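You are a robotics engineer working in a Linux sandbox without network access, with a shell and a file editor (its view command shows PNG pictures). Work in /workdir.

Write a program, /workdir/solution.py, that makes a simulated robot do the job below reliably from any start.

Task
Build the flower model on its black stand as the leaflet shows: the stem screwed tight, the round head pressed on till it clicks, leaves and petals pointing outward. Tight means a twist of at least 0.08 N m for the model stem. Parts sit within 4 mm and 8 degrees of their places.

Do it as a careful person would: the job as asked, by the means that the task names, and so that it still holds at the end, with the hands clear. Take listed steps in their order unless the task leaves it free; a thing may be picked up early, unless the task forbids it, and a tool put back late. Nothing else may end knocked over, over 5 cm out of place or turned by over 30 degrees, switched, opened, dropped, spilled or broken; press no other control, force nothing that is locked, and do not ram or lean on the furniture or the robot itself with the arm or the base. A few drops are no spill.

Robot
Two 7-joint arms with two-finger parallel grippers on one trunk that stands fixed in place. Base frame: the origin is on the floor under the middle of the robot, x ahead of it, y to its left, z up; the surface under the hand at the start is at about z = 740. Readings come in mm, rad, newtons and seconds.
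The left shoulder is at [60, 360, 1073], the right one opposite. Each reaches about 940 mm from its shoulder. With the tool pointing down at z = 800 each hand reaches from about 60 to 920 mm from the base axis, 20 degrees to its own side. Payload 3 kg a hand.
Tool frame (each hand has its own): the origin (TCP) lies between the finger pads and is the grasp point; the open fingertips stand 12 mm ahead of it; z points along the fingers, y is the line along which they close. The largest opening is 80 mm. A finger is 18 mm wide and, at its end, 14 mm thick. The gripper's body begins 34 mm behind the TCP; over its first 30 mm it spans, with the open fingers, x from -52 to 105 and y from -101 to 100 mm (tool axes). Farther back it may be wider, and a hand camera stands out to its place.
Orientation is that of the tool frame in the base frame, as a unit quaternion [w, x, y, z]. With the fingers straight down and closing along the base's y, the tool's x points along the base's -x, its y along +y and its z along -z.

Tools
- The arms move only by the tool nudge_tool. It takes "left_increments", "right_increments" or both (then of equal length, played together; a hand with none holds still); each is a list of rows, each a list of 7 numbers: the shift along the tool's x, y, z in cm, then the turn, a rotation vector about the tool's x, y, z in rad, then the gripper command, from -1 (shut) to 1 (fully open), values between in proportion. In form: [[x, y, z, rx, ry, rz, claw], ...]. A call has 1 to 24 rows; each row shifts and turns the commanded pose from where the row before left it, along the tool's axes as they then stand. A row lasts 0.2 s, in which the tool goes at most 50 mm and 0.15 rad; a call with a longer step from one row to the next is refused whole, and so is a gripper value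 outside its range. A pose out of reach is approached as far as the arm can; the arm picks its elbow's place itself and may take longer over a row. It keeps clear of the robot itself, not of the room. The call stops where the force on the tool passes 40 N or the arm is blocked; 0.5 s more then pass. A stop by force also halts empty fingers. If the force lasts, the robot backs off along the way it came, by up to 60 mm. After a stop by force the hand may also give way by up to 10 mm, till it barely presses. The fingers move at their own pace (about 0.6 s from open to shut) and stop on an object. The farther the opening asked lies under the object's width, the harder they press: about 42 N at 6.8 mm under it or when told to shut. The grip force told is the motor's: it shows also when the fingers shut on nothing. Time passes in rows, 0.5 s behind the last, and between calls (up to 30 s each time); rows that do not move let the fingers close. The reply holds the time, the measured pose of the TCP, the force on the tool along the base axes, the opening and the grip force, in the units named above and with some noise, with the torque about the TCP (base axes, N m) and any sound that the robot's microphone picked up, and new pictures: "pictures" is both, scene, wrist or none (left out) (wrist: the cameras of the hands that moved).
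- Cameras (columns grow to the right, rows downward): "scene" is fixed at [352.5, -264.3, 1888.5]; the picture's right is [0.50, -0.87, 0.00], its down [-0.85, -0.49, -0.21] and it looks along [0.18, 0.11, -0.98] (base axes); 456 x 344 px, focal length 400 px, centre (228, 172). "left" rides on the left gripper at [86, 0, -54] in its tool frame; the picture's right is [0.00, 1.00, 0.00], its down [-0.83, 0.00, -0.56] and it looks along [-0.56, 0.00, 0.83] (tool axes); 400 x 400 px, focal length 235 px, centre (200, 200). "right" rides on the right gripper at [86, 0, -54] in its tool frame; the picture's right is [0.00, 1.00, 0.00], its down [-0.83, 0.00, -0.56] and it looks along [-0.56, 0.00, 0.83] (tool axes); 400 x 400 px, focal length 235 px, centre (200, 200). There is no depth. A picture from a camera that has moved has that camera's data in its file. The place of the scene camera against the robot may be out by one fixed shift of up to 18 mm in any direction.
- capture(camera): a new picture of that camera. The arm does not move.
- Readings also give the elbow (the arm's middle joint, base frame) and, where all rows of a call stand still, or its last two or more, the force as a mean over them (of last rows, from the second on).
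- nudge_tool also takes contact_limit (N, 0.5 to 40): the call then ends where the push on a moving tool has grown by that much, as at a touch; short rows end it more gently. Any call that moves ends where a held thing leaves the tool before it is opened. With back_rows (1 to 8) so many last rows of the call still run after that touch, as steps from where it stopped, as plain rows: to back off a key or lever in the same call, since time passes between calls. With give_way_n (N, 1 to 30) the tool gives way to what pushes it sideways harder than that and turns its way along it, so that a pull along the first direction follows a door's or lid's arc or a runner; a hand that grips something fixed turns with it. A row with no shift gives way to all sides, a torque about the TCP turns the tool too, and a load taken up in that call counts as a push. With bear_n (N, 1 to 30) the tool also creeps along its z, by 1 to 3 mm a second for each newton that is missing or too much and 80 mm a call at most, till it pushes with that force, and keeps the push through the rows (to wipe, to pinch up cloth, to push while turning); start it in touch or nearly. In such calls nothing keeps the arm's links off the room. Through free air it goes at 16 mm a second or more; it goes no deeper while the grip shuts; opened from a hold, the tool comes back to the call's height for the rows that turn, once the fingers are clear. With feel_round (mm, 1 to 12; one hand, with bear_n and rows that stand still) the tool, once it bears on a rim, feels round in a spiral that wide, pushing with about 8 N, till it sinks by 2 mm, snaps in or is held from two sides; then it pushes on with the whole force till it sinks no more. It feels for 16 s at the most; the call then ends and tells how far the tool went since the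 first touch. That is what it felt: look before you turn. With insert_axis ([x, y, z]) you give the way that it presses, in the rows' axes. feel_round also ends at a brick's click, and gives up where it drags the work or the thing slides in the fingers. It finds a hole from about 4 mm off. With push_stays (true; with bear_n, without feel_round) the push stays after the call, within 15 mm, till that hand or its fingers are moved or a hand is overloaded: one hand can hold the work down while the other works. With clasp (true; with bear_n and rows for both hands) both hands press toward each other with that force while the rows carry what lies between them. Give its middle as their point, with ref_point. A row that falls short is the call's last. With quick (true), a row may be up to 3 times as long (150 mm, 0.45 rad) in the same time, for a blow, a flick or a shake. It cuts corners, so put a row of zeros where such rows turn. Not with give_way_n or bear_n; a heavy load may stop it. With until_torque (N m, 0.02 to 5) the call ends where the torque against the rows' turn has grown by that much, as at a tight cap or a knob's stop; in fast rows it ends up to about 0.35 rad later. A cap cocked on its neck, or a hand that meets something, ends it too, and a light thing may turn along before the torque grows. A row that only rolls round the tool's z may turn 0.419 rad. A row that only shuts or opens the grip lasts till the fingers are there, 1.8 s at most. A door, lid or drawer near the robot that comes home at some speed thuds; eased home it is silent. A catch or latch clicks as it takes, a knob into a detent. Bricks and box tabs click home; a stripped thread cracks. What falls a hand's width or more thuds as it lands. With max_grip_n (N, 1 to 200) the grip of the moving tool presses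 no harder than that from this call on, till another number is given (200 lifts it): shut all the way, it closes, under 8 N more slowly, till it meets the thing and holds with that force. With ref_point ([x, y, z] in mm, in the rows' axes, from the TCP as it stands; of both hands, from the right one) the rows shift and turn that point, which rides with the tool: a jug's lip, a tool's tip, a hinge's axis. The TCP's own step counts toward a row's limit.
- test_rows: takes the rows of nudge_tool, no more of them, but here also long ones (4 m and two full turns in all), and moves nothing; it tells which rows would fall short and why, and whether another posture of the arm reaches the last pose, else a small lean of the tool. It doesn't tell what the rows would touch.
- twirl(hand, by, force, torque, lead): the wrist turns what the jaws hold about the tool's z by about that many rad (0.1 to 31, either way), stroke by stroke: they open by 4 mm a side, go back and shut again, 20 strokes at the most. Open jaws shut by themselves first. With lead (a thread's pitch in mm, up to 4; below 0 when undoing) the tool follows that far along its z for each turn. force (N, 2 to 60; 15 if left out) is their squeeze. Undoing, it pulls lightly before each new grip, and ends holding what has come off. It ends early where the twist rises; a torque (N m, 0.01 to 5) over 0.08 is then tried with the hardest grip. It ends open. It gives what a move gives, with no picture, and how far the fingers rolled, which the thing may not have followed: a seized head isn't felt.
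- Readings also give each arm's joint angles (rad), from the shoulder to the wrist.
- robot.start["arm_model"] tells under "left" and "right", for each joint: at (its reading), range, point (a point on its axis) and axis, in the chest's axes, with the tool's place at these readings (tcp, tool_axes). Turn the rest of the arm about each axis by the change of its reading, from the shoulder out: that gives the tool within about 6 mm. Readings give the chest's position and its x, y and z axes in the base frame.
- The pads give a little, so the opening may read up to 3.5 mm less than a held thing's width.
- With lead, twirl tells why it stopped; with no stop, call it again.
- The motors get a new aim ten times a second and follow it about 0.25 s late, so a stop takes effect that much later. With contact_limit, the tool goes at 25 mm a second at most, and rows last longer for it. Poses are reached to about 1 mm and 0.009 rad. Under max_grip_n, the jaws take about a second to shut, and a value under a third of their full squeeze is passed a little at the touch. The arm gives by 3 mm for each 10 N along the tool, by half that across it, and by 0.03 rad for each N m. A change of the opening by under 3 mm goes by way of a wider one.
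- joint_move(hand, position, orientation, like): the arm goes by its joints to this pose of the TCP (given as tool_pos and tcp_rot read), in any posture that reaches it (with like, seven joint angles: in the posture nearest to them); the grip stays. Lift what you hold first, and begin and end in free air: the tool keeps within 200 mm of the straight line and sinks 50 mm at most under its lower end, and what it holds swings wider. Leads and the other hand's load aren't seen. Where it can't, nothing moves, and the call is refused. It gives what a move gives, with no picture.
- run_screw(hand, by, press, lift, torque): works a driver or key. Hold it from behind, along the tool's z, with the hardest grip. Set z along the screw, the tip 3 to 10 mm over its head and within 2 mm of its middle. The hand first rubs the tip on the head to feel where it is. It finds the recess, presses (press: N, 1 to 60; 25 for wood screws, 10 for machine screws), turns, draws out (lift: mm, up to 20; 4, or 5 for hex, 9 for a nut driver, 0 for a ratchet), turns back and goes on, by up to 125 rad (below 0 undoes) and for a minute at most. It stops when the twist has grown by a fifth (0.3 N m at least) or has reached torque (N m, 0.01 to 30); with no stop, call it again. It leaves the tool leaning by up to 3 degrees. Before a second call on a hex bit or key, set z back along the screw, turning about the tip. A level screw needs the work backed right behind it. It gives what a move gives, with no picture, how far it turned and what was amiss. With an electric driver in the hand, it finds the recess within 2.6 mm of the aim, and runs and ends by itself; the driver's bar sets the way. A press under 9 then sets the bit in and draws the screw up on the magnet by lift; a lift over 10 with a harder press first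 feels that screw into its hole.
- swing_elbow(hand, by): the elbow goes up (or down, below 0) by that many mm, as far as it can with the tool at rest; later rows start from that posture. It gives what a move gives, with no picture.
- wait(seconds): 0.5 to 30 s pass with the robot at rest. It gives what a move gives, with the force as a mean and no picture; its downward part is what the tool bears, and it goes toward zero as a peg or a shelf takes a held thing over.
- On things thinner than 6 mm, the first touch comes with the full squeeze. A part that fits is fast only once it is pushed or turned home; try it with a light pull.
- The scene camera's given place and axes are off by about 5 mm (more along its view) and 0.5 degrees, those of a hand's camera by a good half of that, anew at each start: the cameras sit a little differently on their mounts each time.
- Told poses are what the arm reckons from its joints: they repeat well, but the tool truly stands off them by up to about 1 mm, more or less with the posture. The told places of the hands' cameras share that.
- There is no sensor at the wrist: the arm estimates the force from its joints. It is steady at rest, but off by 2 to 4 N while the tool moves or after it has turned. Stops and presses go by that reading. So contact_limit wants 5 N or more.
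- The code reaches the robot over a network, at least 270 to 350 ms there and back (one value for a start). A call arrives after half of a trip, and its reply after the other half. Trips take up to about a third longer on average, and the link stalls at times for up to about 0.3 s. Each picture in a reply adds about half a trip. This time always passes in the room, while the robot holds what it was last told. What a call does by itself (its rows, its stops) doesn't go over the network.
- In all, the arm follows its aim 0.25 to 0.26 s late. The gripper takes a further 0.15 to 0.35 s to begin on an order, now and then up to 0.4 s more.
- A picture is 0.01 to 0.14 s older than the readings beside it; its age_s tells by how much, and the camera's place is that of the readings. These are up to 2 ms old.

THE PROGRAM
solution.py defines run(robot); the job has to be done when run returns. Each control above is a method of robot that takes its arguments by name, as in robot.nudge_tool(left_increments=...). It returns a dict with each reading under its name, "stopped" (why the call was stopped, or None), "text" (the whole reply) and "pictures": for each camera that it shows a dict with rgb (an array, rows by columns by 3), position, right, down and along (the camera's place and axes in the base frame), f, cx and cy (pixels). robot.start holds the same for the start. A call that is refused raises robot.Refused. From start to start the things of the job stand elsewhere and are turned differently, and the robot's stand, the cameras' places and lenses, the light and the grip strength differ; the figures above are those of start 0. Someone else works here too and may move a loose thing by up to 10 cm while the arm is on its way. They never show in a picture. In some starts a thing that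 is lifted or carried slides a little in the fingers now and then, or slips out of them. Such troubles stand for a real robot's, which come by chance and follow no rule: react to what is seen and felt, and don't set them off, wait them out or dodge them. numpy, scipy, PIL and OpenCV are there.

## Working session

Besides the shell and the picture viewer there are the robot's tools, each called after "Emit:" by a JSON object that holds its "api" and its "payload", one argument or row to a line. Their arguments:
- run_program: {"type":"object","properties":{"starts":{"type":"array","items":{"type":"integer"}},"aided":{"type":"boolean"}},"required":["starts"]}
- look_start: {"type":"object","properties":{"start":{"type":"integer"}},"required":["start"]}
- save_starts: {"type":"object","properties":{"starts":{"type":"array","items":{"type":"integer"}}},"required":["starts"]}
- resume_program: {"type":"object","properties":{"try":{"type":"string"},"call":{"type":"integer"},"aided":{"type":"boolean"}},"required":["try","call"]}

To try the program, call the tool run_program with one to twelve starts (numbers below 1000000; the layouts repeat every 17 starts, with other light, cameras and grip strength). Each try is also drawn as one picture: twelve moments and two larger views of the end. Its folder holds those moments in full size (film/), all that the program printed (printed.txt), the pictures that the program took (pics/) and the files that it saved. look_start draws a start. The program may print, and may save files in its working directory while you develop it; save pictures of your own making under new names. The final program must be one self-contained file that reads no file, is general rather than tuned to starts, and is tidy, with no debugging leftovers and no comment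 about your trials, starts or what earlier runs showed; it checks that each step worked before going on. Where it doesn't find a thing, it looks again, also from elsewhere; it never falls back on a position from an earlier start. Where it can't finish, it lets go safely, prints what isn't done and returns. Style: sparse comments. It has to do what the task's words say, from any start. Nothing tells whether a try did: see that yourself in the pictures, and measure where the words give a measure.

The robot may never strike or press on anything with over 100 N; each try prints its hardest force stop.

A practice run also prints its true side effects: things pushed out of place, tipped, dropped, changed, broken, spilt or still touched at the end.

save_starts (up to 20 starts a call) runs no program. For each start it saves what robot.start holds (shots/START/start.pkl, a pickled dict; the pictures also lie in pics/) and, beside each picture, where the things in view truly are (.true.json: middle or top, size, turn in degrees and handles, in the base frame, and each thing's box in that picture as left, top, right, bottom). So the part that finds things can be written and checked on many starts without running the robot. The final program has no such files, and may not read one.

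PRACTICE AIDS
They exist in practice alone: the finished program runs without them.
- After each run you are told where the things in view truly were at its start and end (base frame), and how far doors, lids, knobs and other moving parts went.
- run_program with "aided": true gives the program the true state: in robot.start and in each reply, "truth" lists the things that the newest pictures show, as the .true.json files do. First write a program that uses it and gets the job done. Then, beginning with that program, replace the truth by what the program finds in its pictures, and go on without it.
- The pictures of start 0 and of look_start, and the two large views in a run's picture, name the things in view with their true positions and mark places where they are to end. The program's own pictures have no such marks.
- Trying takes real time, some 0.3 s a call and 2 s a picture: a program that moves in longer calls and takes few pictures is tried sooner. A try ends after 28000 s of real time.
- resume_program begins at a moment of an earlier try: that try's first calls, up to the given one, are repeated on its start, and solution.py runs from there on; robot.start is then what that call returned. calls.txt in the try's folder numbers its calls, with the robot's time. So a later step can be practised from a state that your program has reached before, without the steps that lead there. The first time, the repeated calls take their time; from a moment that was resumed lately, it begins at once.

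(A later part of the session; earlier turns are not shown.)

```bash
cd /workdir && cat src/i_build.py
```

```text
# ---------------------------------------------------------------- building

STEPS = [  # in the leaflet's order: the part, what it goes on, its seats there
    ("leaf", "stand", LEAF_SLOTS),
    ("stem", "stand", [shift(z=22)]),
    ("sepal", "stem", [shift(z=78) @ rz(FIFTH / 2)]),
    ("head", "stem", [shift(z=127)]),
    ("pod", "head", [shift()]),
    ("petal", "head", PETAL_SLOTS),
    ("stamen", "head", STAMEN_HOLES),
    ("stigma", "pod", [shift(z=40)]),
]
THREAD, PITCH = 4.5, 1.5
REACH = 783
TRIES = 12


def above_table(tool, opening):
    return shift(z=max(TABLE + 0.7 - carry(tool, hand_corners(opening))[:, 2].min(), 0)) @ tool


class Builder(Surveyor):
    """Carries out the steps, checks each, and starts one over when it goes wrong."""

    def check_grip(self, hand, grip):
        if not -4 < self.widths[hand] - grip.width < 3:
            raise Trouble(f"the {hand} hand does not hold the part as it should")

    def grasp(self, hand, kind, grip):
        self.jaws(hand, 0)
        self.check_grip(hand, grip)
        part = Body(kind, inv(grip.T), hand=hand)
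        part.grip = grip
        return part

    def let_go(self, hand, spare, back):
        self.jaws(hand, self.held.pop(hand).grip.width + spare)
        self.line(hand, self.tools[hand] @ shift(z=-back), step=15)
        self.jaws(hand, 80)

    def take(self, stop):
        hand, part, grip = stop.hand, stop.what, stop.grip
        hold, views = inv(part.T) @ stop.T, []
        self.go(hand, stop.q)
        for back in (20, 0):
            views.append(self.view(hand))
            was = part.T
            fit({part: spread(2, 2, hold)}, views, self.things(), (9, 5, 3, 2), 0.1)
            found, shown = coloured(part, views[-1], self.things() + views[-1].hands())
            good, seen = part.tally.get(views[-1], (0, 0))
            note(self, "look", found, shown, good, seen, untwist(inv(was @ hold) @ part.T @ hold) * [1, 1, 1, 57, 57, 57])
            if found < 0.2 * shown or good < 0.4 * seen or not within(part.T @ hold, stop.T, 10, 12):
                raise Trouble(f"the {part.kind} is not where it was")
            self.openings[hand] = stop.opening
            self.move(hand, above_table(part.T @ hold, stop.opening) @ shift(z=-back), step=10, contact_limit=14)
        self.jaws(hand, 0, 8)
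        self.move(hand, shift(z=6) @ self.aims[hand], step=3)
        self.held[hand] = self.grasp(hand, part.kind, grip)
        self.loose.remove(part)
        self.move(hand, shift(z=44) @ self.aims[hand], step=10)
        self.check_grip(hand, grip)

    def find_in_hand(self, part, views):
        """Fits a held part to the views, also if it has slid or turned between the fingers."""
        def refined(T, give):
            body = Body(part.kind, T, hand=part.hand)
            for view in views:
                view.held = [body]
            fit({body: give * spread(*GRIP_PLAY, inv(T))}, views, self.things(), (4 + 2 * give, 4, 3, 2),
                [0 if view.hand == part.hand else 1.5 for view in views])
            return body

        best = refined(inv(part.grip.T), 1)
        if best.match < 0.75:
            slid = [Body(part.kind, shift(x, 0, z) @ ry(turn) @ inv(part.grip.T), hand=part.hand)
                    for x, z, turn in grid([0, -5, 5], [0, 5, 10, 16, -5], [0, -0.2, 0.2, -0.45, 0.45])]
            slid[1:] = sorted(slid[1:], key=lambda body: -sum(coloured(body, view)[0] for view in views))
            other = max([refined(body.T, 2.5) for body in slid[:9]], key=Body.merit)
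            if other.match > max(best.match + 0.2, 0.6):
                best, part.grip = other, part.grip._replace(T=inv(other.T))
                note(self, "SLID", untwist(other.T @ inv(part.T)) * [1, 1, 1, 57, 57, 57])
        for view in views:
            view.held = [part]
        note(self, "in hand", best.match, best.seen, untwist(best.T @ part.grip.T) * [1, 1, 1, 57, 57, 57])
        if best.match > 0.5:
            part.T = best.T

    def set_down(self, stop):
        hand, part = stop.hand, self.held[stop.hand]
        self.go(hand, stop.q)
        self.check_grip(hand, part.grip)
        self.find_in_hand(part, [self.view(hand)])
        T = above_table(stop.place @ inv(part.T), stop.opening)
        self.move(hand, shift(z=45) @ T)
        self.move(hand, shift(z=15) @ T, step=10, contact_limit=14)
        self.line(hand, T, step=3, contact_limit=9)
        self.loose.append(Body(part.kind, stop.place))
        self.let_go(hand, 10, HOVER)
        fit({self.loose[-1]: spread(4, 5)}, [self.view(hand)], self.things(), (12, 8, 5, 3, 2), 0)

    def hand_over(self, given, taken):
        giver, taker = given.hand, taken.hand
        part, hold = self.held[giver], inv(taken.place) @ taken.T
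        self.go(giver, given.q)
        if not self.travel(taker, taken.q):
            raise Trouble(f"the {taker} arm finds no way to the other hand")
        views = [self.view(giver)]
        for back in (20, 0):
            views.append(self.view(taker))
            self.find_in_hand(part, views)
            fit({part: spread(2, 2, inv(part.T))}, views, self.things(), (6, 3, 2), [1.5, 0.1, 0.1][:len(views)])
            T = part.at(self.tools) @ hold
            note(self, "pass look", part.match, part.seen, untwist(part.T @ given.grip.T) * [1, 1, 1, 57, 57, 57])
            if part.match < 0.45 or hands_gap(inv(self.tools[giver]) @ T, given.grip.width, taken.grip.width) < 0:
                raise Trouble(f"the {part.kind} has shifted in the fingers")
            self.openings[taker] = taken.opening
            self.move(taker, T @ shift(z=-back), step=10, contact_limit=14)
        self.jaws(taker, 0, 8)
        self.held[taker] = self.grasp(taker, part.kind, taken.grip)
        self.let_go(giver, 10, HOVER)
        self.check_grip(taker, taken.grip)

    def watch(self, stop):
        """Puts the free hand where its camera sees the seat from another side."""
        hand, free, (base, seat) = stop.hand, OTHER[stop.hand], stop.what
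        part, room, middle = self.held[hand], self.room(), (base.T @ seat)[:3, 3] + 10 * UP
        T = shift(z=ENTRY[part.kind] + 4) @ stop.T
        ray = unit(middle - (T @ CAMERA)[:3, 3])
        path = [self.arms[hand].follow([P], self.wall, self.joints[hand]) for P in (stop.T, stop.T @ shift(z=-45))]
        limbs = [self.limb(hand)] + [self.limb(hand, found[0][0]) for found in path]

        def worth(q):
            limb = self.limb(free, q)
            if min(room.hand_gap(limb[0], 80), room.link_gap(limb[1]), *[arm_gap(limb, l) - 10 for l in limbs]) < 25:
                return -1
            view = View(self.robot.start["pictures"][free], self.lenses[free], {hand: T, free: limb[0]}, self.widths, free)
            drawn = {body: Drawn(body, view) for body in [part] + self.built + view.hands()}
            shown = []
            for body in (part, base):
                uv = drawn[body].outline(view, [d for b, d in drawn.items() if b is not body], 3)[2]
                shown.append(np.tanh(np.exp(-norm(uv - view.project(middle)) / 40).sum() / 15))
            crossing = np.cross(ray, unit(middle - view.camera()[:3, 3]))
            return norm(crossing * [0.5, 0.5, 1.3]) * np.sqrt(np.prod(shown))

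        options = [(1.2 * worth(self.joints[free]), self.joints[free])]
        for heading, dip, far in grid(np.radians(range(-150, 151, 30)), np.radians([20, 30, 42]), [230, 290, 360]):
            eye = middle - far * (rz(heading) @ ry(dip))[:3, 0]
            found = self.arms[free].follow([sight(eye, heading, dip + 4 * DEG)], self.wall)
            if found:
                options.append((worth(found[0][0]) - 0.08 * found[1], found[0][0]))
        for value, q in sorted(options, key=COST)[:-4:-1]:
            note(self, "watch", value, options[0][0])
            if value > -0.5 and self.travel(free, q):
                return
        self.park(free)

    def measure(self, hand):
        """Finds the held part and the model with both cameras."""
        part, views = self.held[hand], [self.view(hand), self.view(OTHER[hand])]
        self.check_grip(hand, part.grip)
        self.find_in_hand(part, views)
        if not self.gauge(views, [0, 1.5]):
            self.find_model(views)
            raise Trouble("the stand is not where it was")
        note(self, "measure", [np.ravel(list(b.tally.values())).tolist() for b in [part] + [b for b in self.built if b.kind in CORE]], "grip", untwist(part.T @ part.grip.T) * [1, 1, 1, 57, 57, 57])
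        if part.match < 0.45:
            raise Trouble(f"the {part.kind} is not seen in the fingers")

    def push_home(self, hand, height):
        """Presses the held part into its seat, feeling for the way in; height tells how far it is above it."""
        kind = self.held[hand].kind
        self.press(hand, 5 if kind == "stem" else 7)
        note(self, "pressed", height())
        if height() > ENTRY[kind] - 4:
            self.press(hand, 8, feel_round=3)
            note(self, "felt", height(), brief(self.reply))
        if kind == "head":
            for force in (12, 18, 25):
                if self.reply.get("heard") or height() > 8:
                    break
                self.press(hand, force)
                note(self, "pressed", force, height(), brief(self.reply))
            return height() < (3 if self.reply.get("heard") else 1.2)
        home = 2.2 + THREAD * (kind == "stem")
        if home < height() < ENTRY[kind] - 2:
            self.press(hand, 14)
            note(self, "pressed hard", height())
        return height() < home

    def tighten(self, hand):
        """Turns the stem till the twist shows it tight."""
        for by, torque in ((25, 0.16), (12, 0.15), (12, 0.12), (12, 0.1)):
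            self.call("twirl", hand=hand, by=by, force=25, torque=torque, lead=PITCH)
            self.aims[hand] = self.tools[hand]
            note(self, "twirl", brief(self.reply))
            if "torque asked" in (self.reply["stopped"] or ""):
                return True
        return False

    def distance(self, T):
        return min(norm((T[:3, 3] - arm.shoulder)[:2]) for arm in self.arms.values())

    def draw_near(self, hand):
        """Slides the stand a little nearer by the stem if the petals' slots would be out of reach."""
        stand, room = self.built[0].T, Room(self.fixtures + self.loose, self.wall)
        steps = [step for step in circle(38, 0) if self.distance(pose(step) @ stand) < self.distance(stand) - 12
                 and all(room.body_gap(b.mesh, pose(t * step) @ b.T) > 6 for b in self.built for t in (0.5, 1))]
        if steps and self.distance(stand) > REACH:
            slide = pose(min(steps, key=lambda step: self.distance(pose(step) @ stand)))
            self.jaws(hand, 0)
            for change, step in ((shift(z=6), 1.5), (slide, 4), (shift(z=-6), 1.5)):
                self.line(hand, change @ self.aims[hand], step=step, rest=2)
            self.place_model(slide)
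            self.tight = self.tighten(hand)

    def screw(self, hand):
        """Screws the stem on, held from straight above."""
        stem, grip = self.held[hand].at(self.tools), grips("stem")[0]
        if not within(stem @ grip.T, self.tools[hand], 2.5, 3):
            self.line(hand, self.tools[hand])
            self.jaws(hand, grip.width + 8)
            self.move(hand, stem @ grip.T, step=3, contact_limit=10)
            self.held[hand] = self.grasp(hand, "stem", grip)
            self.press(hand, 5)
        self.tight = self.tighten(hand)
        if self.tight:
            self.draw_near(hand)

    def mount(self, stop):
        hand, part, (base, seat) = stop.hand, self.held[stop.hand], stop.what
        spun, entry = inv(base.T) @ stop.place, ENTRY[part.kind]

        def aim(above):
            return base.T @ spun @ shift(z=above) @ inv(part.T)

        def height():
            return (inv(base.T @ spun) @ part.at(self.tools))[2, 3]

        def line_up(above):
            self.measure(hand)
            note(self, "off", untwist(inv(base.T @ spun) @ part.at(self.tools)) * [1, 1, 1, 57, 57, 57], "gap", self.room().hand_gap(aim(0), self.widths[hand]))
            if not within(aim(0), stop.T, 15, 15) or self.room().hand_gap(aim(0), self.widths[hand]) < -1.5:
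                raise Trouble(f"the {part.kind} has shifted in the fingers")
            self.move(hand, aim(max(height(), above)))
            self.move(hand, aim(above), step=10, contact_limit=12)

        self.go(hand, stop.q)
        self.watch(stop)
        line_up(entry + 5)
        for _ in range(3):
            line_up(entry + 2)
            note(self, "lined", untwist(inv(base.T @ spun) @ part.at(self.tools)) * [1, 1, 1, 57, 57, 57])
            self.line(hand, aim(0), step=3, contact_limit=7)
            note(self, "down", untwist(inv(base.T @ spun) @ part.at(self.tools)) * [1, 1, 1, 57, 57, 57])
            if self.push_home(hand, height):
                self.measure(hand)
                if height() < 3 + THREAD * (part.kind == "stem"):
                    break
            self.line(hand, self.tools[hand])
            self.move(hand, shift(z=max(entry + 5 - height(), 4)) @ self.tools[hand], step=4, contact_limit=14)
            self.aims[hand] = self.tools[hand]
        else:
            raise Trouble(f"the {part.kind} does not go in")
        if part.kind == "stem":
            self.screw(hand)
        else:
            self.line(hand, self.tools[hand])
        placed = Body(part.kind, base.T @ seat @ ry(3 * DEG * (part.kind in BLADED)))
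        placed.base, placed.seat = base, seat
        self.built.append(placed)
        self.let_go(hand, 7, 45)
        views = [self.view(hand), self.view(OTHER[hand])]
        if not self.gauge(views, [0, 1.5], [placed] * (part.kind not in CORE)) or not self.seated(placed, views, 3.5, 8):
            raise Trouble(f"the {part.kind} does not sit right")

    def get_clear(self):
        """Backs both hands off after a trouble; a part that is still in the fingers stays there."""
        self.call("wait", seconds=1)
        for hand in sorted(HANDS, key=lambda h: h in self.held):
            if self.widths[hand] < 1.5:
                self.held.pop(hand, None)
            part, hemmed_in = self.held.get(hand), self.gap(hand, self.joints[hand], self.room()) < 20
            if part:
                if hemmed_in:
                    self.line(hand, self.tools[hand])
                    self.line(hand, shift(z=50) @ self.tools[hand], step=10, contact_limit=14)
                self.find_in_hand(part, [self.view(hand)])
                final = part.grip.final and -4 < self.widths[hand] - part.grip.width < 3
                part.grip = Grip(inv(part.T), part.grip.width if final else self.widths[hand], part.grip.cost + 3, final)
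            elif self.openings[hand] < 80:
                self.jaws(hand, max(self.openings[hand], self.widths[hand] + 7 * (not self.openings[hand])))
                self.line(hand, self.tools[hand] @ shift(z=-HOVER * hemmed_in), step=15)
                self.jaws(hand, 80)

    def open_steps(self):
        steps = [(kind, on, [s for s in seats if not any(b.seat is s for b in self.built)]) for kind, on, seats in STEPS]
        return [step for step in steps if step[2]]

    def model_before(self, kind):
        """The model's parts as they will stand when the last part of a kind is fetched."""
        bodies = self.built[:1]
        for step, on, seats in STEPS:
            if step != kind or len(seats) > 1:
                bodies += [Body(step, base.T @ seat) for base in bodies if base.kind == on for seat in seats]
            if step == kind:
                return bodies[1:]

    def clear_away(self, part, shunned):
        """Stops that take a part to a bare place where the growing model leaves it in reach."""
        planner = Planner(self, [part], shunned, self.model_before(part.kind))
        planner.takes = Planner(self, [part], shunned).takes
        return planner.setting_down()[1]

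    def gets_boxed_in(self, part):
        now, later = [min(map(COST, Planner(self, [part], (), to_come, 0).takes), default=np.inf)
                      for to_come in ((), self.model_before(part.kind))]
        return later > now + 5

    def urgency(self, part):
        """How hard it would be to take a part last, when only an upright grip fits between its neighbours."""
        planner = Planner(self, [part], (), self.model_before(part.kind))
        return min([stop.cost + 12 * lean_of(stop.grip.T) ** 2 for stop in planner.takes] + [7])

    def choose(self, shunned):
        """The stops for the next move: making room if that is needed, or else fitting a part."""
        kind, on, seats = self.open_steps()[0]
        base = next(body for body in self.built if body.kind == on)
        seat = max(seats, key=lambda seat: self.distance(base.T @ seat))
        parts = list(self.held.values()) or [part for part in self.loose if part.kind == kind]
        if not parts:
            raise Trouble(f"no {kind} was found")
        if parts[0].kind != kind:
            return Planner(self, parts, shunned).setting_down()[1]
        for part in [] if self.held else self.loose:
            if norm((part.middle() - base.T[:3, 3])[:2]) < 240 and self.gets_boxed_in(part):
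                if stops := part.kind == kind and Planner(self, [part], shunned).plan(base, seat) or self.clear_away(part, shunned):
                    return stops
        patience = [7 - self.urgency(part) for part in parts if len(parts) > 1 and on == "head"]
        if stops := Planner(self, parts, shunned, patience=patience).plan(base, seat):
            return stops
        crowded = [part.middle() for part in parts] + [base.middle()]
        for part in [] if self.held else sorted(self.loose, key=lambda b: norm(b.middle() - crowded).min()):
            if part.kind != "stamen" and norm(part.middle() - crowded).min() < 170 and (stops := self.clear_away(part, shunned)):
                return stops
        return None

    def advance(self, shunned):
        """Fits the next part or lays one better; the stops that it tries are added to shunned."""
        stops = self.choose(shunned)
        if not stops:
            raise Trouble(f"the hands find no way to fit the {self.open_steps()[0][0]}")
        note(self, "PLAN", (stops[0].what or self.held[stops[0].hand]).kind, [(s.hand, round(float(s.cost), 1), round(lean_of(s.T) / DEG)) for s in stops], "" if stops[-1].what else "LAY")
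        shunned += stops
        first, *passing, last = stops
        if not self.held:
            self.take(first)
        if passing:
            self.hand_over(*passing)
        if last.what:
            self.mount(last)
        else:
            self.set_down(last)
            shunned.pop()

    def empty_hands(self):
        for part in list(self.held.values()):
            stops = Planner(self, [part]).setting_down()[1]
            if not stops:
                raise Trouble(f"there is no place to set the {part.kind} down")
            self.set_down(stops[-1])

    def build(self):
        """Works till the model is whole and has been looked over, or one step has failed too often."""
        tries, most, shunned, troubled = 0, 0, [], False
        while tries < TRIES:
            tries += 1
            try:
                if troubled:
                    self.get_clear()
                if not self.built:
                    self.survey()
                elif troubled:
                    self.resurvey()
                troubled = False
                if self.open_steps():
                    self.advance(shunned)
                if not self.open_steps():
                    self.inspect()
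                    if not self.open_steps():
                        return
                    raise Trouble("a part has come out of its seat")
            except (Trouble, self.robot.Refused) as trouble:
                print("Trouble:", trouble)
                note(self, "TROUBLE", trouble)
                troubled = True
            if len(self.built) > most:
                tries, most, shunned = 0, len(self.built), []

    def finish(self):
        """Lets go of what is still held, takes the hands clear and tells what is not done."""
        for step in (self.get_clear, self.empty_hands, *[lambda h=hand: self.go(h, self.home(h)) for hand in HANDS]):
            with suppress(Trouble, self.robot.Refused):
                step()
        undone = [f"{len(seats)} x {kind} not fitted" for kind, _, seats in self.open_steps()]
        undone += ["the stem is not screwed tight"] * (not self.tight)
        print("Not done: " + ", ".join(undone) if undone else "The flower model is built.")

    tight = False
```

```bash
cd /workdir && cat src/g_plan.py
```

```text
# ---------------------------------------------------------------- choosing grips

Grip = namedtuple("Grip", "T width cost final")
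Stop = namedtuple("Stop", "cost hand grip T place opening what q", defaults=[None] * 7)
NO_STOP = Stop(np.inf)
NO_PLAN = np.inf, None
COST = FIRST

ENTRY = {"leaf": 12, "stem": 13, "sepal": 30, "head": 13, "pod": 24, "petal": 12, "stamen": 11, "stigma": 11}
HOVER = 60
MAX_LEAN = 62 * DEG


@lru_cache(None)
def grips(kind):
    """Tool poses in a part's frame; a final grip serves for fitting the part."""
    flips, across, behind = (0, 180), (60, 75, 90, 105, 120), range(-200, -89, 20)
    families = {  # height on the part, how far ahead of the TCP, width, leans, turns, cost, final
        "leaf": [(19, 3.5, 20, range(-50, 31, 10), flips, 0, True),
                 (24, 3.5, 20, range(-60, 31, 10), flips, 1, True),
                 (-6, 6, 18, behind, flips, 2, False)],
        "petal": [(20, 3.5, 14, range(-40, 31, 10), flips, 0, True),
                  (24, 3.5, 14, range(-60, 31, 10), flips, 0.5, True),
                  (26, 3.5, 14, range(-15, 11, 5), flips, 1.2, True),
                  (28, 3.5, 14, range(-20, 11, 5), flips, 3, True),
                  (-6, 6, 12, behind, flips, 2, False)],
        "stem": [(74, 3.5, 18, [0], [0], 0, True),
                 (66, 5.5, 18, (45, 57, 90), flips, 0, False),
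                 (48, 4.5, 18, (57, 75, 95, 115, 135), flips, 0.5, False),
                 (30, 3.5, 18, (*across, 135), flips, 0.5, False),
                 (7, 3.5, 27.6, (95, 125), flips, 2, False)],
        "sepal": [(16.5, 3.5, 26, [0], range(0, 72, 18), 0, True),
                  (17.5, 3.5, 26, (-15, 15), flips, 1.5, True)],
        "head": [(12, 3.5, 13.8, [0], range(0, 72, 18), 0, True),
                 (15, 3.5, 13.8, (-20, 20), flips, 1.5, True)],
        "pod": [(20, 3.5, 26.8, (0, 20, 40, 55), flips, 0, True),
                (29, 3.5, 26.8, [0], [0], 2, True),
                (9, 3.5, 26.8, (90, 120, 150, 180), flips, 2, False)],
        "stamen": [(58, 3.5, 12, (0, 20, 35, 50), flips, 0, True),
                   (24, 8, 5.2, across, flips, 2, False)],
        "stigma": [(45, 3.5, 17.8, (0, 20), flips, 0, True),
                   (45, 8.5, 17.8, [58], flips, 2, True),
                   (45, 5, 17.8, [86], flips, 1, False),
                   (17, 7, 6.8, (*across, 86), flips, 1, False)],
    }
    found = []
    for z, ahead, width, leans, turns, cost, final in families[kind]:
        for lean, turn in grid(leans, turns) * DEG:
            sine, cosine = abs(np.sin(lean)), abs(np.cos(lean))
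            # across a lying part, the fingers' corners reach equally far past its axis at any lean
            back = 12 - (12 - ahead - 9 * cosine) / sine if kind in ROUND and not final and sine > 0.6 else ahead
            T = shift(z=z) @ ry(lean) @ rz(turn) @ DOWN @ shift(z=-back)
            X = carry(inv(T), SHAPES[kind].cloud(2)[0])
            blade_hides_seat = kind in BLADED and T[0, 0] > 0
            if palm_gap(X) > 2 and finger_gap(X, width) > -0.5:
                found.append(Grip(T, width, cost + final * (lean ** 2 + blade_hides_seat), final))
    return sorted(found, key=lambda grip: grip.cost)


@lru_cache(None)
def spins(kind):
    """The turns about its axis that leave a part looking the same."""
    return [rz(a * DEG) for a in range(0, 360, 18 if kind in ROUND else 360 if kind in BLADED else 72)]


def levelled(part):
    """A round part's pose, turned about its axis till its y is level."""
    return part.T @ rz(np.arctan2(part.T[2, 1], part.T[2, 0])) if part.kind in ROUND else part.T


def skews(part):
    """Yaws and rolls by which the hand may be off its grip: a lying part turns as the fingers close."""
    if tilt_of(part.T) < 12 * DEG or part.kind in ("sepal", "head"):
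        return [(0, 0)]
    return [(0, 0), (-0.5, 0), (0.5, 0)] + [(0, -0.2), (0, 0.2)] * (part.kind in BLADED)


def lean_of(tool):
    return np.pi - tilt_of(tool)


def tightness(gap):
    return np.inf if gap < 0.7 else 2.5 / min(gap, 8) - 2.5 / 8


class Planner:
    """Finds where to take a part and where to fit it, with a hand-over or a set-down between if need be."""

    def __init__(self, driver, parts, shunned=(), to_come=(), slack=7, patience=()):
        self.arms, self.wall, self.kind = driver.arms, driver.wall, parts[0].kind
        self.shunned, self.slack, self.patience = shunned, slack, dict(zip(map(id, parts), patience))
        bodies = driver.things() + list(to_come)
        self.room_without = lru_cache(None)(lambda part: Room([b for b in bodies if b is not part], self.wall))
        self.room = self.room_without(None)
        if parts[0].hand:
            self.grips = grips(self.kind) + [parts[0].grip]
            self.takes = [Stop(0, parts[0].hand, parts[0].grip, driver.tools[parts[0].hand])]
        else:
            self.grips = grips(self.kind)
            self.takes = self.stops(self.grips, [(part, levelled(part), *skew) for part in parts for skew in skews(part)],
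                                    self.taking)

    def stops(self, among, places, price):
        """The best stop for each hand and grip, unless it costs far more than another."""
        found = [NO_STOP]
        for grip in among:
            for hand in HANDS:
                found.append(self.best(hand, grip, places, price, min(map(COST, found)) + self.slack))
        return [stop for stop in found if stop.hand]

    def best(self, hand, grip, places, price, limit=np.inf):
        """The cheapest stop over the part's spins and the places (what, pose, the hand's yaw and roll off the grip)."""
        options, best = [], Stop(limit)
        for what, place, yaw, roll in places:
            askew = pose(place[:3, 3]) @ rz(yaw) @ pose(-place[:3, 3]) @ place
            for S in spins(self.kind):
                T = pose((place @ S @ grip.T)[:3, 3], askew @ S @ grip.T @ rx(roll))
                if lean_of(T) < MAX_LEAN:
                    failures = sum(s.hand == hand and within(s.T, T, 12, 25) for s in self.shunned)
                    cost = grip.cost / 2 + lean_of(T) ** 2 + 7 * abs(yaw) + 16 * abs(roll) + 1.5 * failures
                    cost += self.patience.get(id(what), 0)
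                    options.append(Stop(cost, hand, grip, T, place @ S, grip.width + 10 + 25 * abs(yaw), what))
        for stop in sorted(options, key=COST):
            if stop.cost >= best.cost - 0.02:
                break
            if stop.cost + self.arms[hand].postures(stop.T, self.wall)[1].min(initial=np.inf) < best.cost:
                gap, path = price(stop)
                found = stop.cost + tightness(gap) < best.cost and self.arms[hand].follow(path, self.wall)
                if found and self.room.link_gap(self.arms[hand].forward(found[0][1])[1]) > 5:
                    best = min(best, stop._replace(cost=stop.cost + tightness(gap) + found[1], q=found[0][0]), key=COST)
        return best

    def taking(self, stop):
        """The least gap and the path for taking a part up or setting it down."""
        room, mesh, T = self.room_without(stop.what), SHAPES[self.kind], stop.T
        X = carry(inv(T) @ stop.place, mesh.cloud(3)[0])
        gaps = [room.hand_gap(T, stop.opening)]
        if gaps[0] > 0:
            gaps += [2 * finger_gap(X + d * UP, stop.opening) for d in (0, 12, 24, 36)]
        if min(gaps) > 0:
            gaps += [room.hand_gap(T @ shift(z=-d), stop.opening) for d in (20, HOVER)]
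            gaps += [room.hand_gap(shift(z=d) @ T, stop.grip.width) for d in (25, 50)]
            gaps += [room.body_gap(mesh, shift(z=d) @ T @ inv(stop.grip.T)) - 2 for d in (25, 50)]
        return min(gaps), [T @ shift(z=-HOVER), T, shift(z=50) @ T]

    def fitting(self, stop):
        path = [shift(z=ENTRY[self.kind] + 45) @ stop.T, stop.T, stop.T @ shift(z=-45)]
        return min(self.room.hand_gap(T, stop.grip.width + 7) for T in path + [shift(z=20) @ stop.T]), path

    def passing(self, giver, given, taken):
        """The cost and both hands' stops for passing the part in mid air."""
        taker, best, part = OTHER[giver], NO_PLAN, SHAPES[self.kind].cloud(3)[0]
        for S in [np.eye(4)] + [rz(np.pi)] * (self.kind in ROUND):
            A, B = given.T, S @ taken.T
            if (A[:3, 2] @ B[:3, 2] > 0.35 or hands_gap(inv(A) @ B, given.width, taken.width) < 3
                    or any(finger_gap(carry(inv(g.T @ shift(z=-d)), part), g.width + 10) < 2
                           for g in (given, taken) for d in (15, 30))):
                continue
            y = unit(A[:3, 2] - B[:3, 2]) * (1 if giver == "right" else -1)
            z = -unit(A[:3, 2] + B[:3, 2] + 1e-3 * A[:3, 0])
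            for x, side, height, yaw, pitch in grid([420, 540], [0, -200, 120], [150, 240, 340], [0, -0.6, 0.6], [0, -0.6]):
                H = shift(x, side, TABLE + height) @ rz(yaw) @ ry(pitch) @ pose(R=np.array([np.cross(y, z), y, z]))
                cost = height / 150 + lean_of(H @ A) ** 2 + 1.5 * sum(within(s.T, H @ A, 12, 25) for s in self.shunned)
                stops, limbs = [], []
                for hand, grip, T in ((giver, given, H @ A), (taker, taken, H @ B)):
                    found = cost < best[0] and self.arms[hand].follow([T, T @ shift(z=-HOVER)], self.wall)
                    if not found:
                        break
                    cost += found[1]
                    stops.append(Stop(found[1], hand, grip, T, H, grip.width + 10, q=found[0][hand == taker]))
                    limbs.append(self.arms[hand].forward(found[0][0]))
                if len(stops) == 2 and cost < best[0]:
                    gaps = [min(self.room.hand_gap(T, 40), self.room.link_gap(balls)) for T, balls in limbs]
                    links = (cdist(limbs[0][1], limbs[1][1]) - Arm.BALLS - Arm.BALLS[:, None]).min()
                    if min(*gaps, links, self.room.body_gap(SHAPES[self.kind], H)) > 30:
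                        best = cost, stops
        return best

    def clear_spots(self):
        """Bare places on the table: between the arms, on the left and on the right."""
        spots = grid(np.arange(380, 700, 15), np.arange(-560, 340, 15), [TABLE])
        margin = cKDTree(self.room.X[:, :2]).query(spots[:, :2])[0] - SHAPES[self.kind].radius
        worth = np.where(margin > 8, np.minimum(margin, 70), -1e3)
        return [spots[np.argmax(worth - 0.25 * norm(spots[:, :2] - (500, y)))] for y in (0, 250, -380)]

    def setting_down(self, puts=()):
        """The best way to lay the part where one of the puts can take it up, or else between the arms."""
        best, spots, stands = NO_PLAN, self.clear_spots(), self.kind in ("stem", "sepal", "head", "pod")
        for rest in rests(self.kind)[not stands:]:
            def suited(stops):
                leans = [min(lean_of(rest @ S @ s.grip.T) for S in spins(self.kind)) for s in stops]
                ranked = sorted([(s.cost + 3 * lean ** 2, s) for s, lean in zip(stops, leans) if lean < MAX_LEAN], key=COST)
                return [s for hand in HANDS for s in [s for _, s in ranked if s.hand == hand][:3]]

            def visit(stop, place):
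                there = self.best(stop.hand, stop.grip, [(None, place, 0, 0)], self.taking)
                return stop.cost + there.cost, [stop, there]

            before, after = suited(self.takes), suited(puts)
            for rank, yaw in grid(range(3), range(0, 360, 360 if rest[2, 2] > 0.999 else 60)):
                place = pose(spots[rank]) @ rz(yaw * DEG) @ rest
                onward = min([visit(stop, place)[0] for stop in after if before] + [40 + 3 * rank + 3 * tilt_of(rest)])
                if onward < best[0]:
                    cost, stops = min([NO_PLAN] + [visit(stop, place) for stop in before], key=COST)
                    best = min(best, (cost + onward, stops), key=COST)
        return best

    def plan(self, base, seat):
        """The stops that bring a part to its seat, or at least to a better place; None if there are none."""
        puts = self.stops([g for g in self.grips if g.final], [((base, seat), base.T @ seat, 0, 0)], self.fitting)
        pairs = sorted([(a.cost + b.cost, [a, b]) for a in self.takes for b in puts], key=COST)
        best = next((pair for pair in pairs for a, b in [pair[1]] if a.hand == b.hand and a.grip is b.grip), NO_PLAN)
        if pairs and pairs[0][0] + 4 < best[0]:
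            cost, stops = self.setting_down(puts)
            best = min(best, (cost + 3, stops), key=COST)
        for cost, (a, b) in pairs:
            if a.hand != b.hand and cost + 7 < best[0]:
                extra, stops = self.passing(a.hand, a.grip, b.grip)
                if cost + extra + 4 < best[0]:
                    best = cost + extra + 4, [a, *stops, b]
        return best[1]
```

```bash
cd /workdir && cat src/h_survey.py src/f_robot.py
```

```text
# ---------------------------------------------------------------- looking round

CORE = ("stand", "stem", "head")
PLAY = {"stand": (0.3, 0.05), "stem": (0.2, 0.1), "head": (0.3, [0.2, 0.2, 0.7]), "sepal": (0.3, 1), "pod": (0.3, 0.5)}
GRIP_PLAY = [1.2, 0.5, 1.2], [0.7, 2.5, 1.5]


def misfit(part):
    """How far a fitted part is from its seat, in mm and rad."""
    T = inv(part.base.T @ part.seat) @ part.T
    return norm(T[:3, 3]), tilt_of(T) if part.kind in ROUND else norm(rotvec(T))


class Surveyor(Driver):
    """Finds the things on the table and how the cameras sit on the hands."""

    sweeps = 0

    def look(self, hand, T):
        """A view from a tool pose; none if the arm cannot get there."""
        found = self.arms[hand].follow([T], self.wall)
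        if found and found[1] < 2.5 and self.room().hand_gap(T, 80) > 25:
            with suppress(Trouble):
                self.go(hand, found[0][0])
                return [self.view(hand)]
        return []

    def sweep(self):
        """Views of the whole table, each time from other places."""
        views, (ahead, aside, rise) = [], ((0, 0, 0), (-50, -30, 30), (50, -60, 50))[self.sweeps % 3]
        self.sweeps += 1
        for hand, inner, outer in (("left", 30, 280), ("right", -210, -480)):
            for x, y, dip in ((420, inner, 74), (600, inner, 64), (510, (inner + outer) / 2, 70),
                              (600, outer, 64), (420, outer, 74)):
                views += self.look(hand, sight((x + ahead, y + aside, TABLE + 330 + rise), 0, dip * DEG))
        return views

    def circle(self, hand, middle, headings, dip, far):
        """Views of a point from several sides."""
        views = []
        for heading in np.multiply(headings, DEG):
            along = (rz(heading) @ ry(dip * DEG))[:3, 0]
            views += self.look(hand, sight(middle - far * along, heading, dip * DEG))
        self.park(hand)
        return views

    def missing(self):
        return KIT - Counter(body.kind for body in [*self.built, *self.loose, *self.held.values()])

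    def search(self, views):
        """Adds the missing parts that the views show: first the plain cases, then those that lean or show poorly."""
        for poses, least in ((rests, 0.7), (leanings, 0.55)):
            if self.missing():
                self.loose += find_parts(views, self.things(), self.missing(), poses, least)

    def survey(self):
        """Finds everything afresh and calibrates the cameras on it."""
        views = [self.view(hand) for hand in HANDS] + self.sweep()
        for hand in HANDS:
            self.lenses[hand].balance([v for v in views if v.hand == hand])
        self.fixtures = find_leaflet(views)
        self.built = find_slabs(views, ["stand"], self.fixtures)
        if not self.built or not self.fixtures and self.sweeps < 3:
            self.built = []
            raise Trouble("the stand or the leaflet was not found")
        self.wall = find_wall(views)
        self.fixtures += find_slabs(views, ["board", "rack"], self.fixtures)
        slabs = {b: FLAT for b in self.things() if b.kind in SLABS}
        fit(slabs, views, self.things(), (6, 4, 3), 0.3, self.lenses.values())
        self.search(views)
        note(self, "first")
        for hand in HANDS:
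            handy = np.array([500, self.arms[hand].shoulder[1] / 2 - 80, TABLE])
            nearest = min((b.middle() for b in self.built + self.loose), key=lambda X: norm(X - handy))
            views += self.circle(hand, (handy + nearest) / 2, (-135, -75, 75, 135), 56, 240)
        free = slabs | {part: spread(4, 5) for part in self.loose}
        fit(free, views, self.things(), (6, 4, 2), 0.3, self.lenses.values())
        note(self, "calibrated", [b.kind for b in self.loose] if len(self.loose) != 17 else "")

    def place_model(self, T):
        change = T @ inv(self.built[0].T)
        for body in self.built:
            body.T = change @ body.T

    def gauge(self, views, wobble, doubtful=()):
        """Fits the model, and a part in hand, to the views; False if the model is not where it was."""
        stand = self.built[0]
        self.place_model(pose((*stand.T[:2, 3], TABLE)) @ rz(yaw_of(stand.T)))
        before = [body.T for body in self.built]
        free = {b: spread(3, 4) if b in doubtful else spread(*PLAY.get(b.kind, (0.3, 2))) for b in self.built}
        free |= {part: spread(*GRIP_PLAY, inv(part.T)) / 2 for part in self.held.values() if len(views) == 2}
        fit(free, views, self.things(), (8, 5, 3, 2), wobble, joined=self.built)
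        if sum((body.match - 0.55) * body.seen for body in self.built) > 0:
            return True
        for body, T in zip(self.built, before):
            body.T = T
        return False

    def find_model(self, views):
        """Looks for a stand that has been moved."""
        for stand in find_slabs(views, ["stand"], self.fixtures):
            self.place_model(min(stand.T, stand.T @ rz(np.pi), key=lambda T: apart(T, self.built[0].T)[1]))

    def seated(self, part, views, mm, degrees):
        found, shown = sum(coloured(part, view, self.built + view.hands()) for view in views)
        length, angle = misfit(part)
        note(self, "seated", part.kind, found, shown, part.match, length, angle / DEG)
        return found > 0.3 * shown - 0.05 and (part.match > 0.4 or part.seen < 30) and length < mm and angle < degrees * DEG

    def inspect(self):
        """Looks the model over from several sides and writes off the parts that are not in their seats."""
        middle = self.built[0].T[:3, 3] + UP * max(body.T[2, 3] - TABLE for body in self.built) * 0.8
        views = [self.view(hand) for hand in HANDS]
        for hand, side in zip(HANDS, (-1, 1)):
            views += self.circle(hand, middle, (15 * side, 65 * side, 115 * side), 42, 290)
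        dropped_in = [body for body in self.built if body.kind not in CORE]
        if not self.gauge(views, 1.5, dropped_in):
            self.find_model(views)
            if not self.gauge(views, 1.5, dropped_in):
                raise Trouble("the stand was not found again")
        for part in self.built[1:]:
            if part.base not in self.built or not self.seated(part, views, 4.5, 10):
                self.built.remove(part)
                self.loose += [part] if part.match > 0.6 else []
        return views

    def resurvey(self):
        """Checks the model and finds the loose parts afresh."""
        views = self.inspect() + self.sweep()
        for body in [b for b in self.fixtures if b.kind in SLABS]:
            fit({body: FLAT}, views, self.things(), (4, 2))
        if any(b.kind in SLABS and b.match < 0.35 for b in self.fixtures):
            self.fixtures = [b for b in self.fixtures if b.kind not in SLABS]
            self.fixtures += find_slabs(views, ["board", "rack"], self.fixtures)
        for part in self.loose:
            fit({part: spread(2, 3)}, [v for v in views if v.inside(v.project(part.middle()))], self.things(), (4, 2))
        self.loose = [part for part in self.loose if part.match > 0.7]
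        self.search(views)
        note(self, "resurvey", [(b.kind, *b.middle().round().tolist(), round(tilt_of(b.T) / DEG), round(float(b.match), 2)) for b in self.loose[-3:]])


# ---------------------------------------------------------------- driving the robot

class Trouble(Exception):
    """A step did not work; it may be tried again."""


class Driver:
    """Keeps the readings and what is known of the room, and moves the arms through it."""

    def __init__(self, robot):
        self.robot = robot
        self.arms = {h: Arm(h, robot.start) for h in HANDS}
        self.lenses = {h: Lens() for h in HANDS}
        self.tools, self.widths, self.joints = {}, {}, {}
        self.read(robot.start)
        self.aims, self.openings = dict(self.tools), dict(self.widths)
        self.fixtures, self.loose, self.built, self.held = [], [], [], {}
        self.wall = self.arms["left"].shoulder[1] + 145

    def read(self, reply):
        self.reply = reply
        for h in HANDS:
            R = Rotation.from_quat(np.roll(reply[h + "_tcp_rot"], -1)).as_matrix()
            self.tools[h] = pose(reply[h + "_tool_pos"], R)
            self.widths[h] = reply[h + "_gripper_width"]
            self.joints[h] = np.array(reply[h + "_joint angles"])

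    def call(self, control, **arguments):
        self.read(getattr(self.robot, control)(**arguments))
        return not self.reply["stopped"]

    def view(self, hand):
        picture = self.robot.capture(camera=hand)["pictures"][hand]
        return View(picture, self.lenses[hand], self.tools, self.widths, hand, self.held.values())

    def line(self, hand, T, step=30.0, rest=0, **options):
        """Moves the tool straight to T; False if it was stopped or fell short."""
        start = self.aims[hand]
        length, angle = apart(start, T)
        n = max(int(np.ceil(max(length / step, angle / 0.12))), 1)
        marks = [blend(start, T, i / n) for i in range(n + 1)] + [T] * rest
        claw = float(np.clip(self.openings[hand] / 40 - 1, -1, 1))
        rows = [np.round(untwist(inv(a) @ b) / [10, 10, 10, 1, 1, 1], 6).tolist() + [claw]
                for a, b in zip(marks, marks[1:])]
        arrived = all(self.call("nudge_tool", **{hand + "_increments": rows[i:i + 24]}, **options)
                      for i in range(0, len(rows), 24)) and within(T, self.tools[hand], 4, 2)
        self.aims[hand] = T if arrived else self.tools[hand]
        return arrived

    def move(self, hand, T, **options):
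        """Moves the tool straight to T; a touch counts only if it is felt again."""
        for _ in range(2):
            if self.line(hand, T, **options):
                return
            if "as much as was asked" not in (self.reply["stopped"] or ""):
                break
        raise Trouble(f"the {hand} hand did not arrive: {self.reply['stopped'] or 'out of reach'}")

    def jaws(self, hand, opening, force=200):
        self.openings[hand] = opening
        self.line(hand, self.aims[hand], max_grip_n=force)

    def press(self, hand, force, **options):
        """Bears straight down; the arm gives, so its aim ends below the tool."""
        self.line(hand, self.aims[hand], rest=7, bear_n=force, insert_axis=(-self.tools[hand][2, :3]).tolist(), **options)
        self.aims[hand] = shift(z=-0.4 * force) @ self.tools[hand]

    def swing(self, hand, q, splits=2):
        """Moves an arm by its joints, in shorter stages if the whole move is refused."""
        T = self.arms[hand].forward(q)[0]
        quaternion = np.roll(Rotation.from_matrix(T[:3, :3]).as_quat(), 1)
        try:
            arrived = self.call("joint_move", hand=hand, position=T[:3, 3].tolist(),
                                orientation=quaternion.tolist(), like=q.tolist())
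        except self.robot.Refused as refusal:
            if not splits:
                raise Trouble(f"the {hand} arm cannot get there: {refusal}")
            self.swing(hand, (self.joints[hand] + q) / 2, splits - 1)
            return self.swing(hand, q, splits - 1)
        self.aims[hand] = T if within(T, self.tools[hand], 4, 2) else self.tools[hand]
        if not arrived:
            raise Trouble(f"the {hand} arm was stopped: {self.reply['stopped']}")

    def things(self):
        return self.fixtures + self.built + self.loose

    def room(self):
        return Room(self.things(), self.wall)

    def limb(self, hand, q=None):
        return *self.arms[hand].forward(self.joints[hand] if q is None else q), self.widths[hand]

    def gap(self, hand, q, room):
        """How far an arm in a posture, with what it holds, is from the room and the other arm."""
        tool, balls, width = limb = self.limb(hand, q)
        gaps = [room.hand_gap(tool, width), room.link_gap(balls), arm_gap(limb, self.limb(OTHER[hand])) - 15]
        if hand in self.held:
            gaps.append(room.body_gap(self.held[hand].mesh, tool @ self.held[hand].T))
        return min(gaps)

    def home(self, hand, height=330):
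        arm = self.arms[hand]
        return arm.follow([pose((340, arm.shoulder[1] - 40, TABLE + height)) @ DOWN], self.wall)[0][0]

    def route(self, hand, goal):
        """The shortest clear chain of postures to a goal; empty if there is none."""
        arm, room = self.arms[hand], self.room()
        gap = lru_cache(None)(lambda q: self.gap(hand, np.array(q), room))
        least = min(gap(tuple(self.joints[hand])) - 1, max(gap(tuple(goal)) - 0.5, 0), 2)
        if gap(tuple(goal)) < least:
            return []

        @lru_cache(None)
        def clear(a, b, margin):
            need = max(min(gap(a) - 3, gap(b) - 3, margin), least)
            steps = np.linspace(a, b, int(norm(np.subtract(a, b) * [1, 1, 1, 1, 0.5, 0.5, 0.3]) / 0.06) + 3)[1:]
            return all(gap(tuple(q)) >= need for q in [*steps[::4], *steps])

        def raised(q):
            chains = [[tuple(q)]]
            for back, up in ((0, 70), (20, 150), (90, 90), (100, 230), (0, 270)):
                found = arm.follow([shift(-back, 0, up) @ arm.forward(q)[0]], self.wall, q)
                chains += [[tuple(q), tuple(found[0][0])]] if found else []
            return chains

        starts, ends, home = raised(self.joints[hand]), raised(goal), tuple(self.home(hand))
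        ways = [a + via + b[::-1] for a in starts for b in ends for via in ([], [home])]
        ways.sort(key=lambda way: norm(np.diff(way, axis=0)).sum() + 0.4 * len(way))
        return next((way[1:] for margin in (22, 8) for way in ways
                     if all(clear(a, b, margin) for a, b in zip(way, way[1:]))), [])

    def travel(self, hand, goal):
        """Takes an arm to a posture; False if there is no clear way."""
        if within(self.limb(hand, goal)[0], self.tools[hand], 3, 1.5) and norm(goal - self.joints[hand]) < 0.5:
            return True
        way = self.route(hand, goal)
        for q in way:
            self.swing(hand, np.array(q))
        return bool(way)

    def park(self, hand, height=330):
        return self.travel(hand, self.home(hand, height))

    def go(self, hand, goal):
        """Takes an arm to a posture; the other arm makes way if it must."""
        asides = [(hand, 600), (OTHER[hand], 600), (OTHER[hand], 330), (hand, 330), (OTHER[hand], 330)]
        while not self.travel(hand, goal):
            if not asides:
                raise Trouble(f"the {hand} arm finds no clear way")
            self.park(*asides.pop())
```

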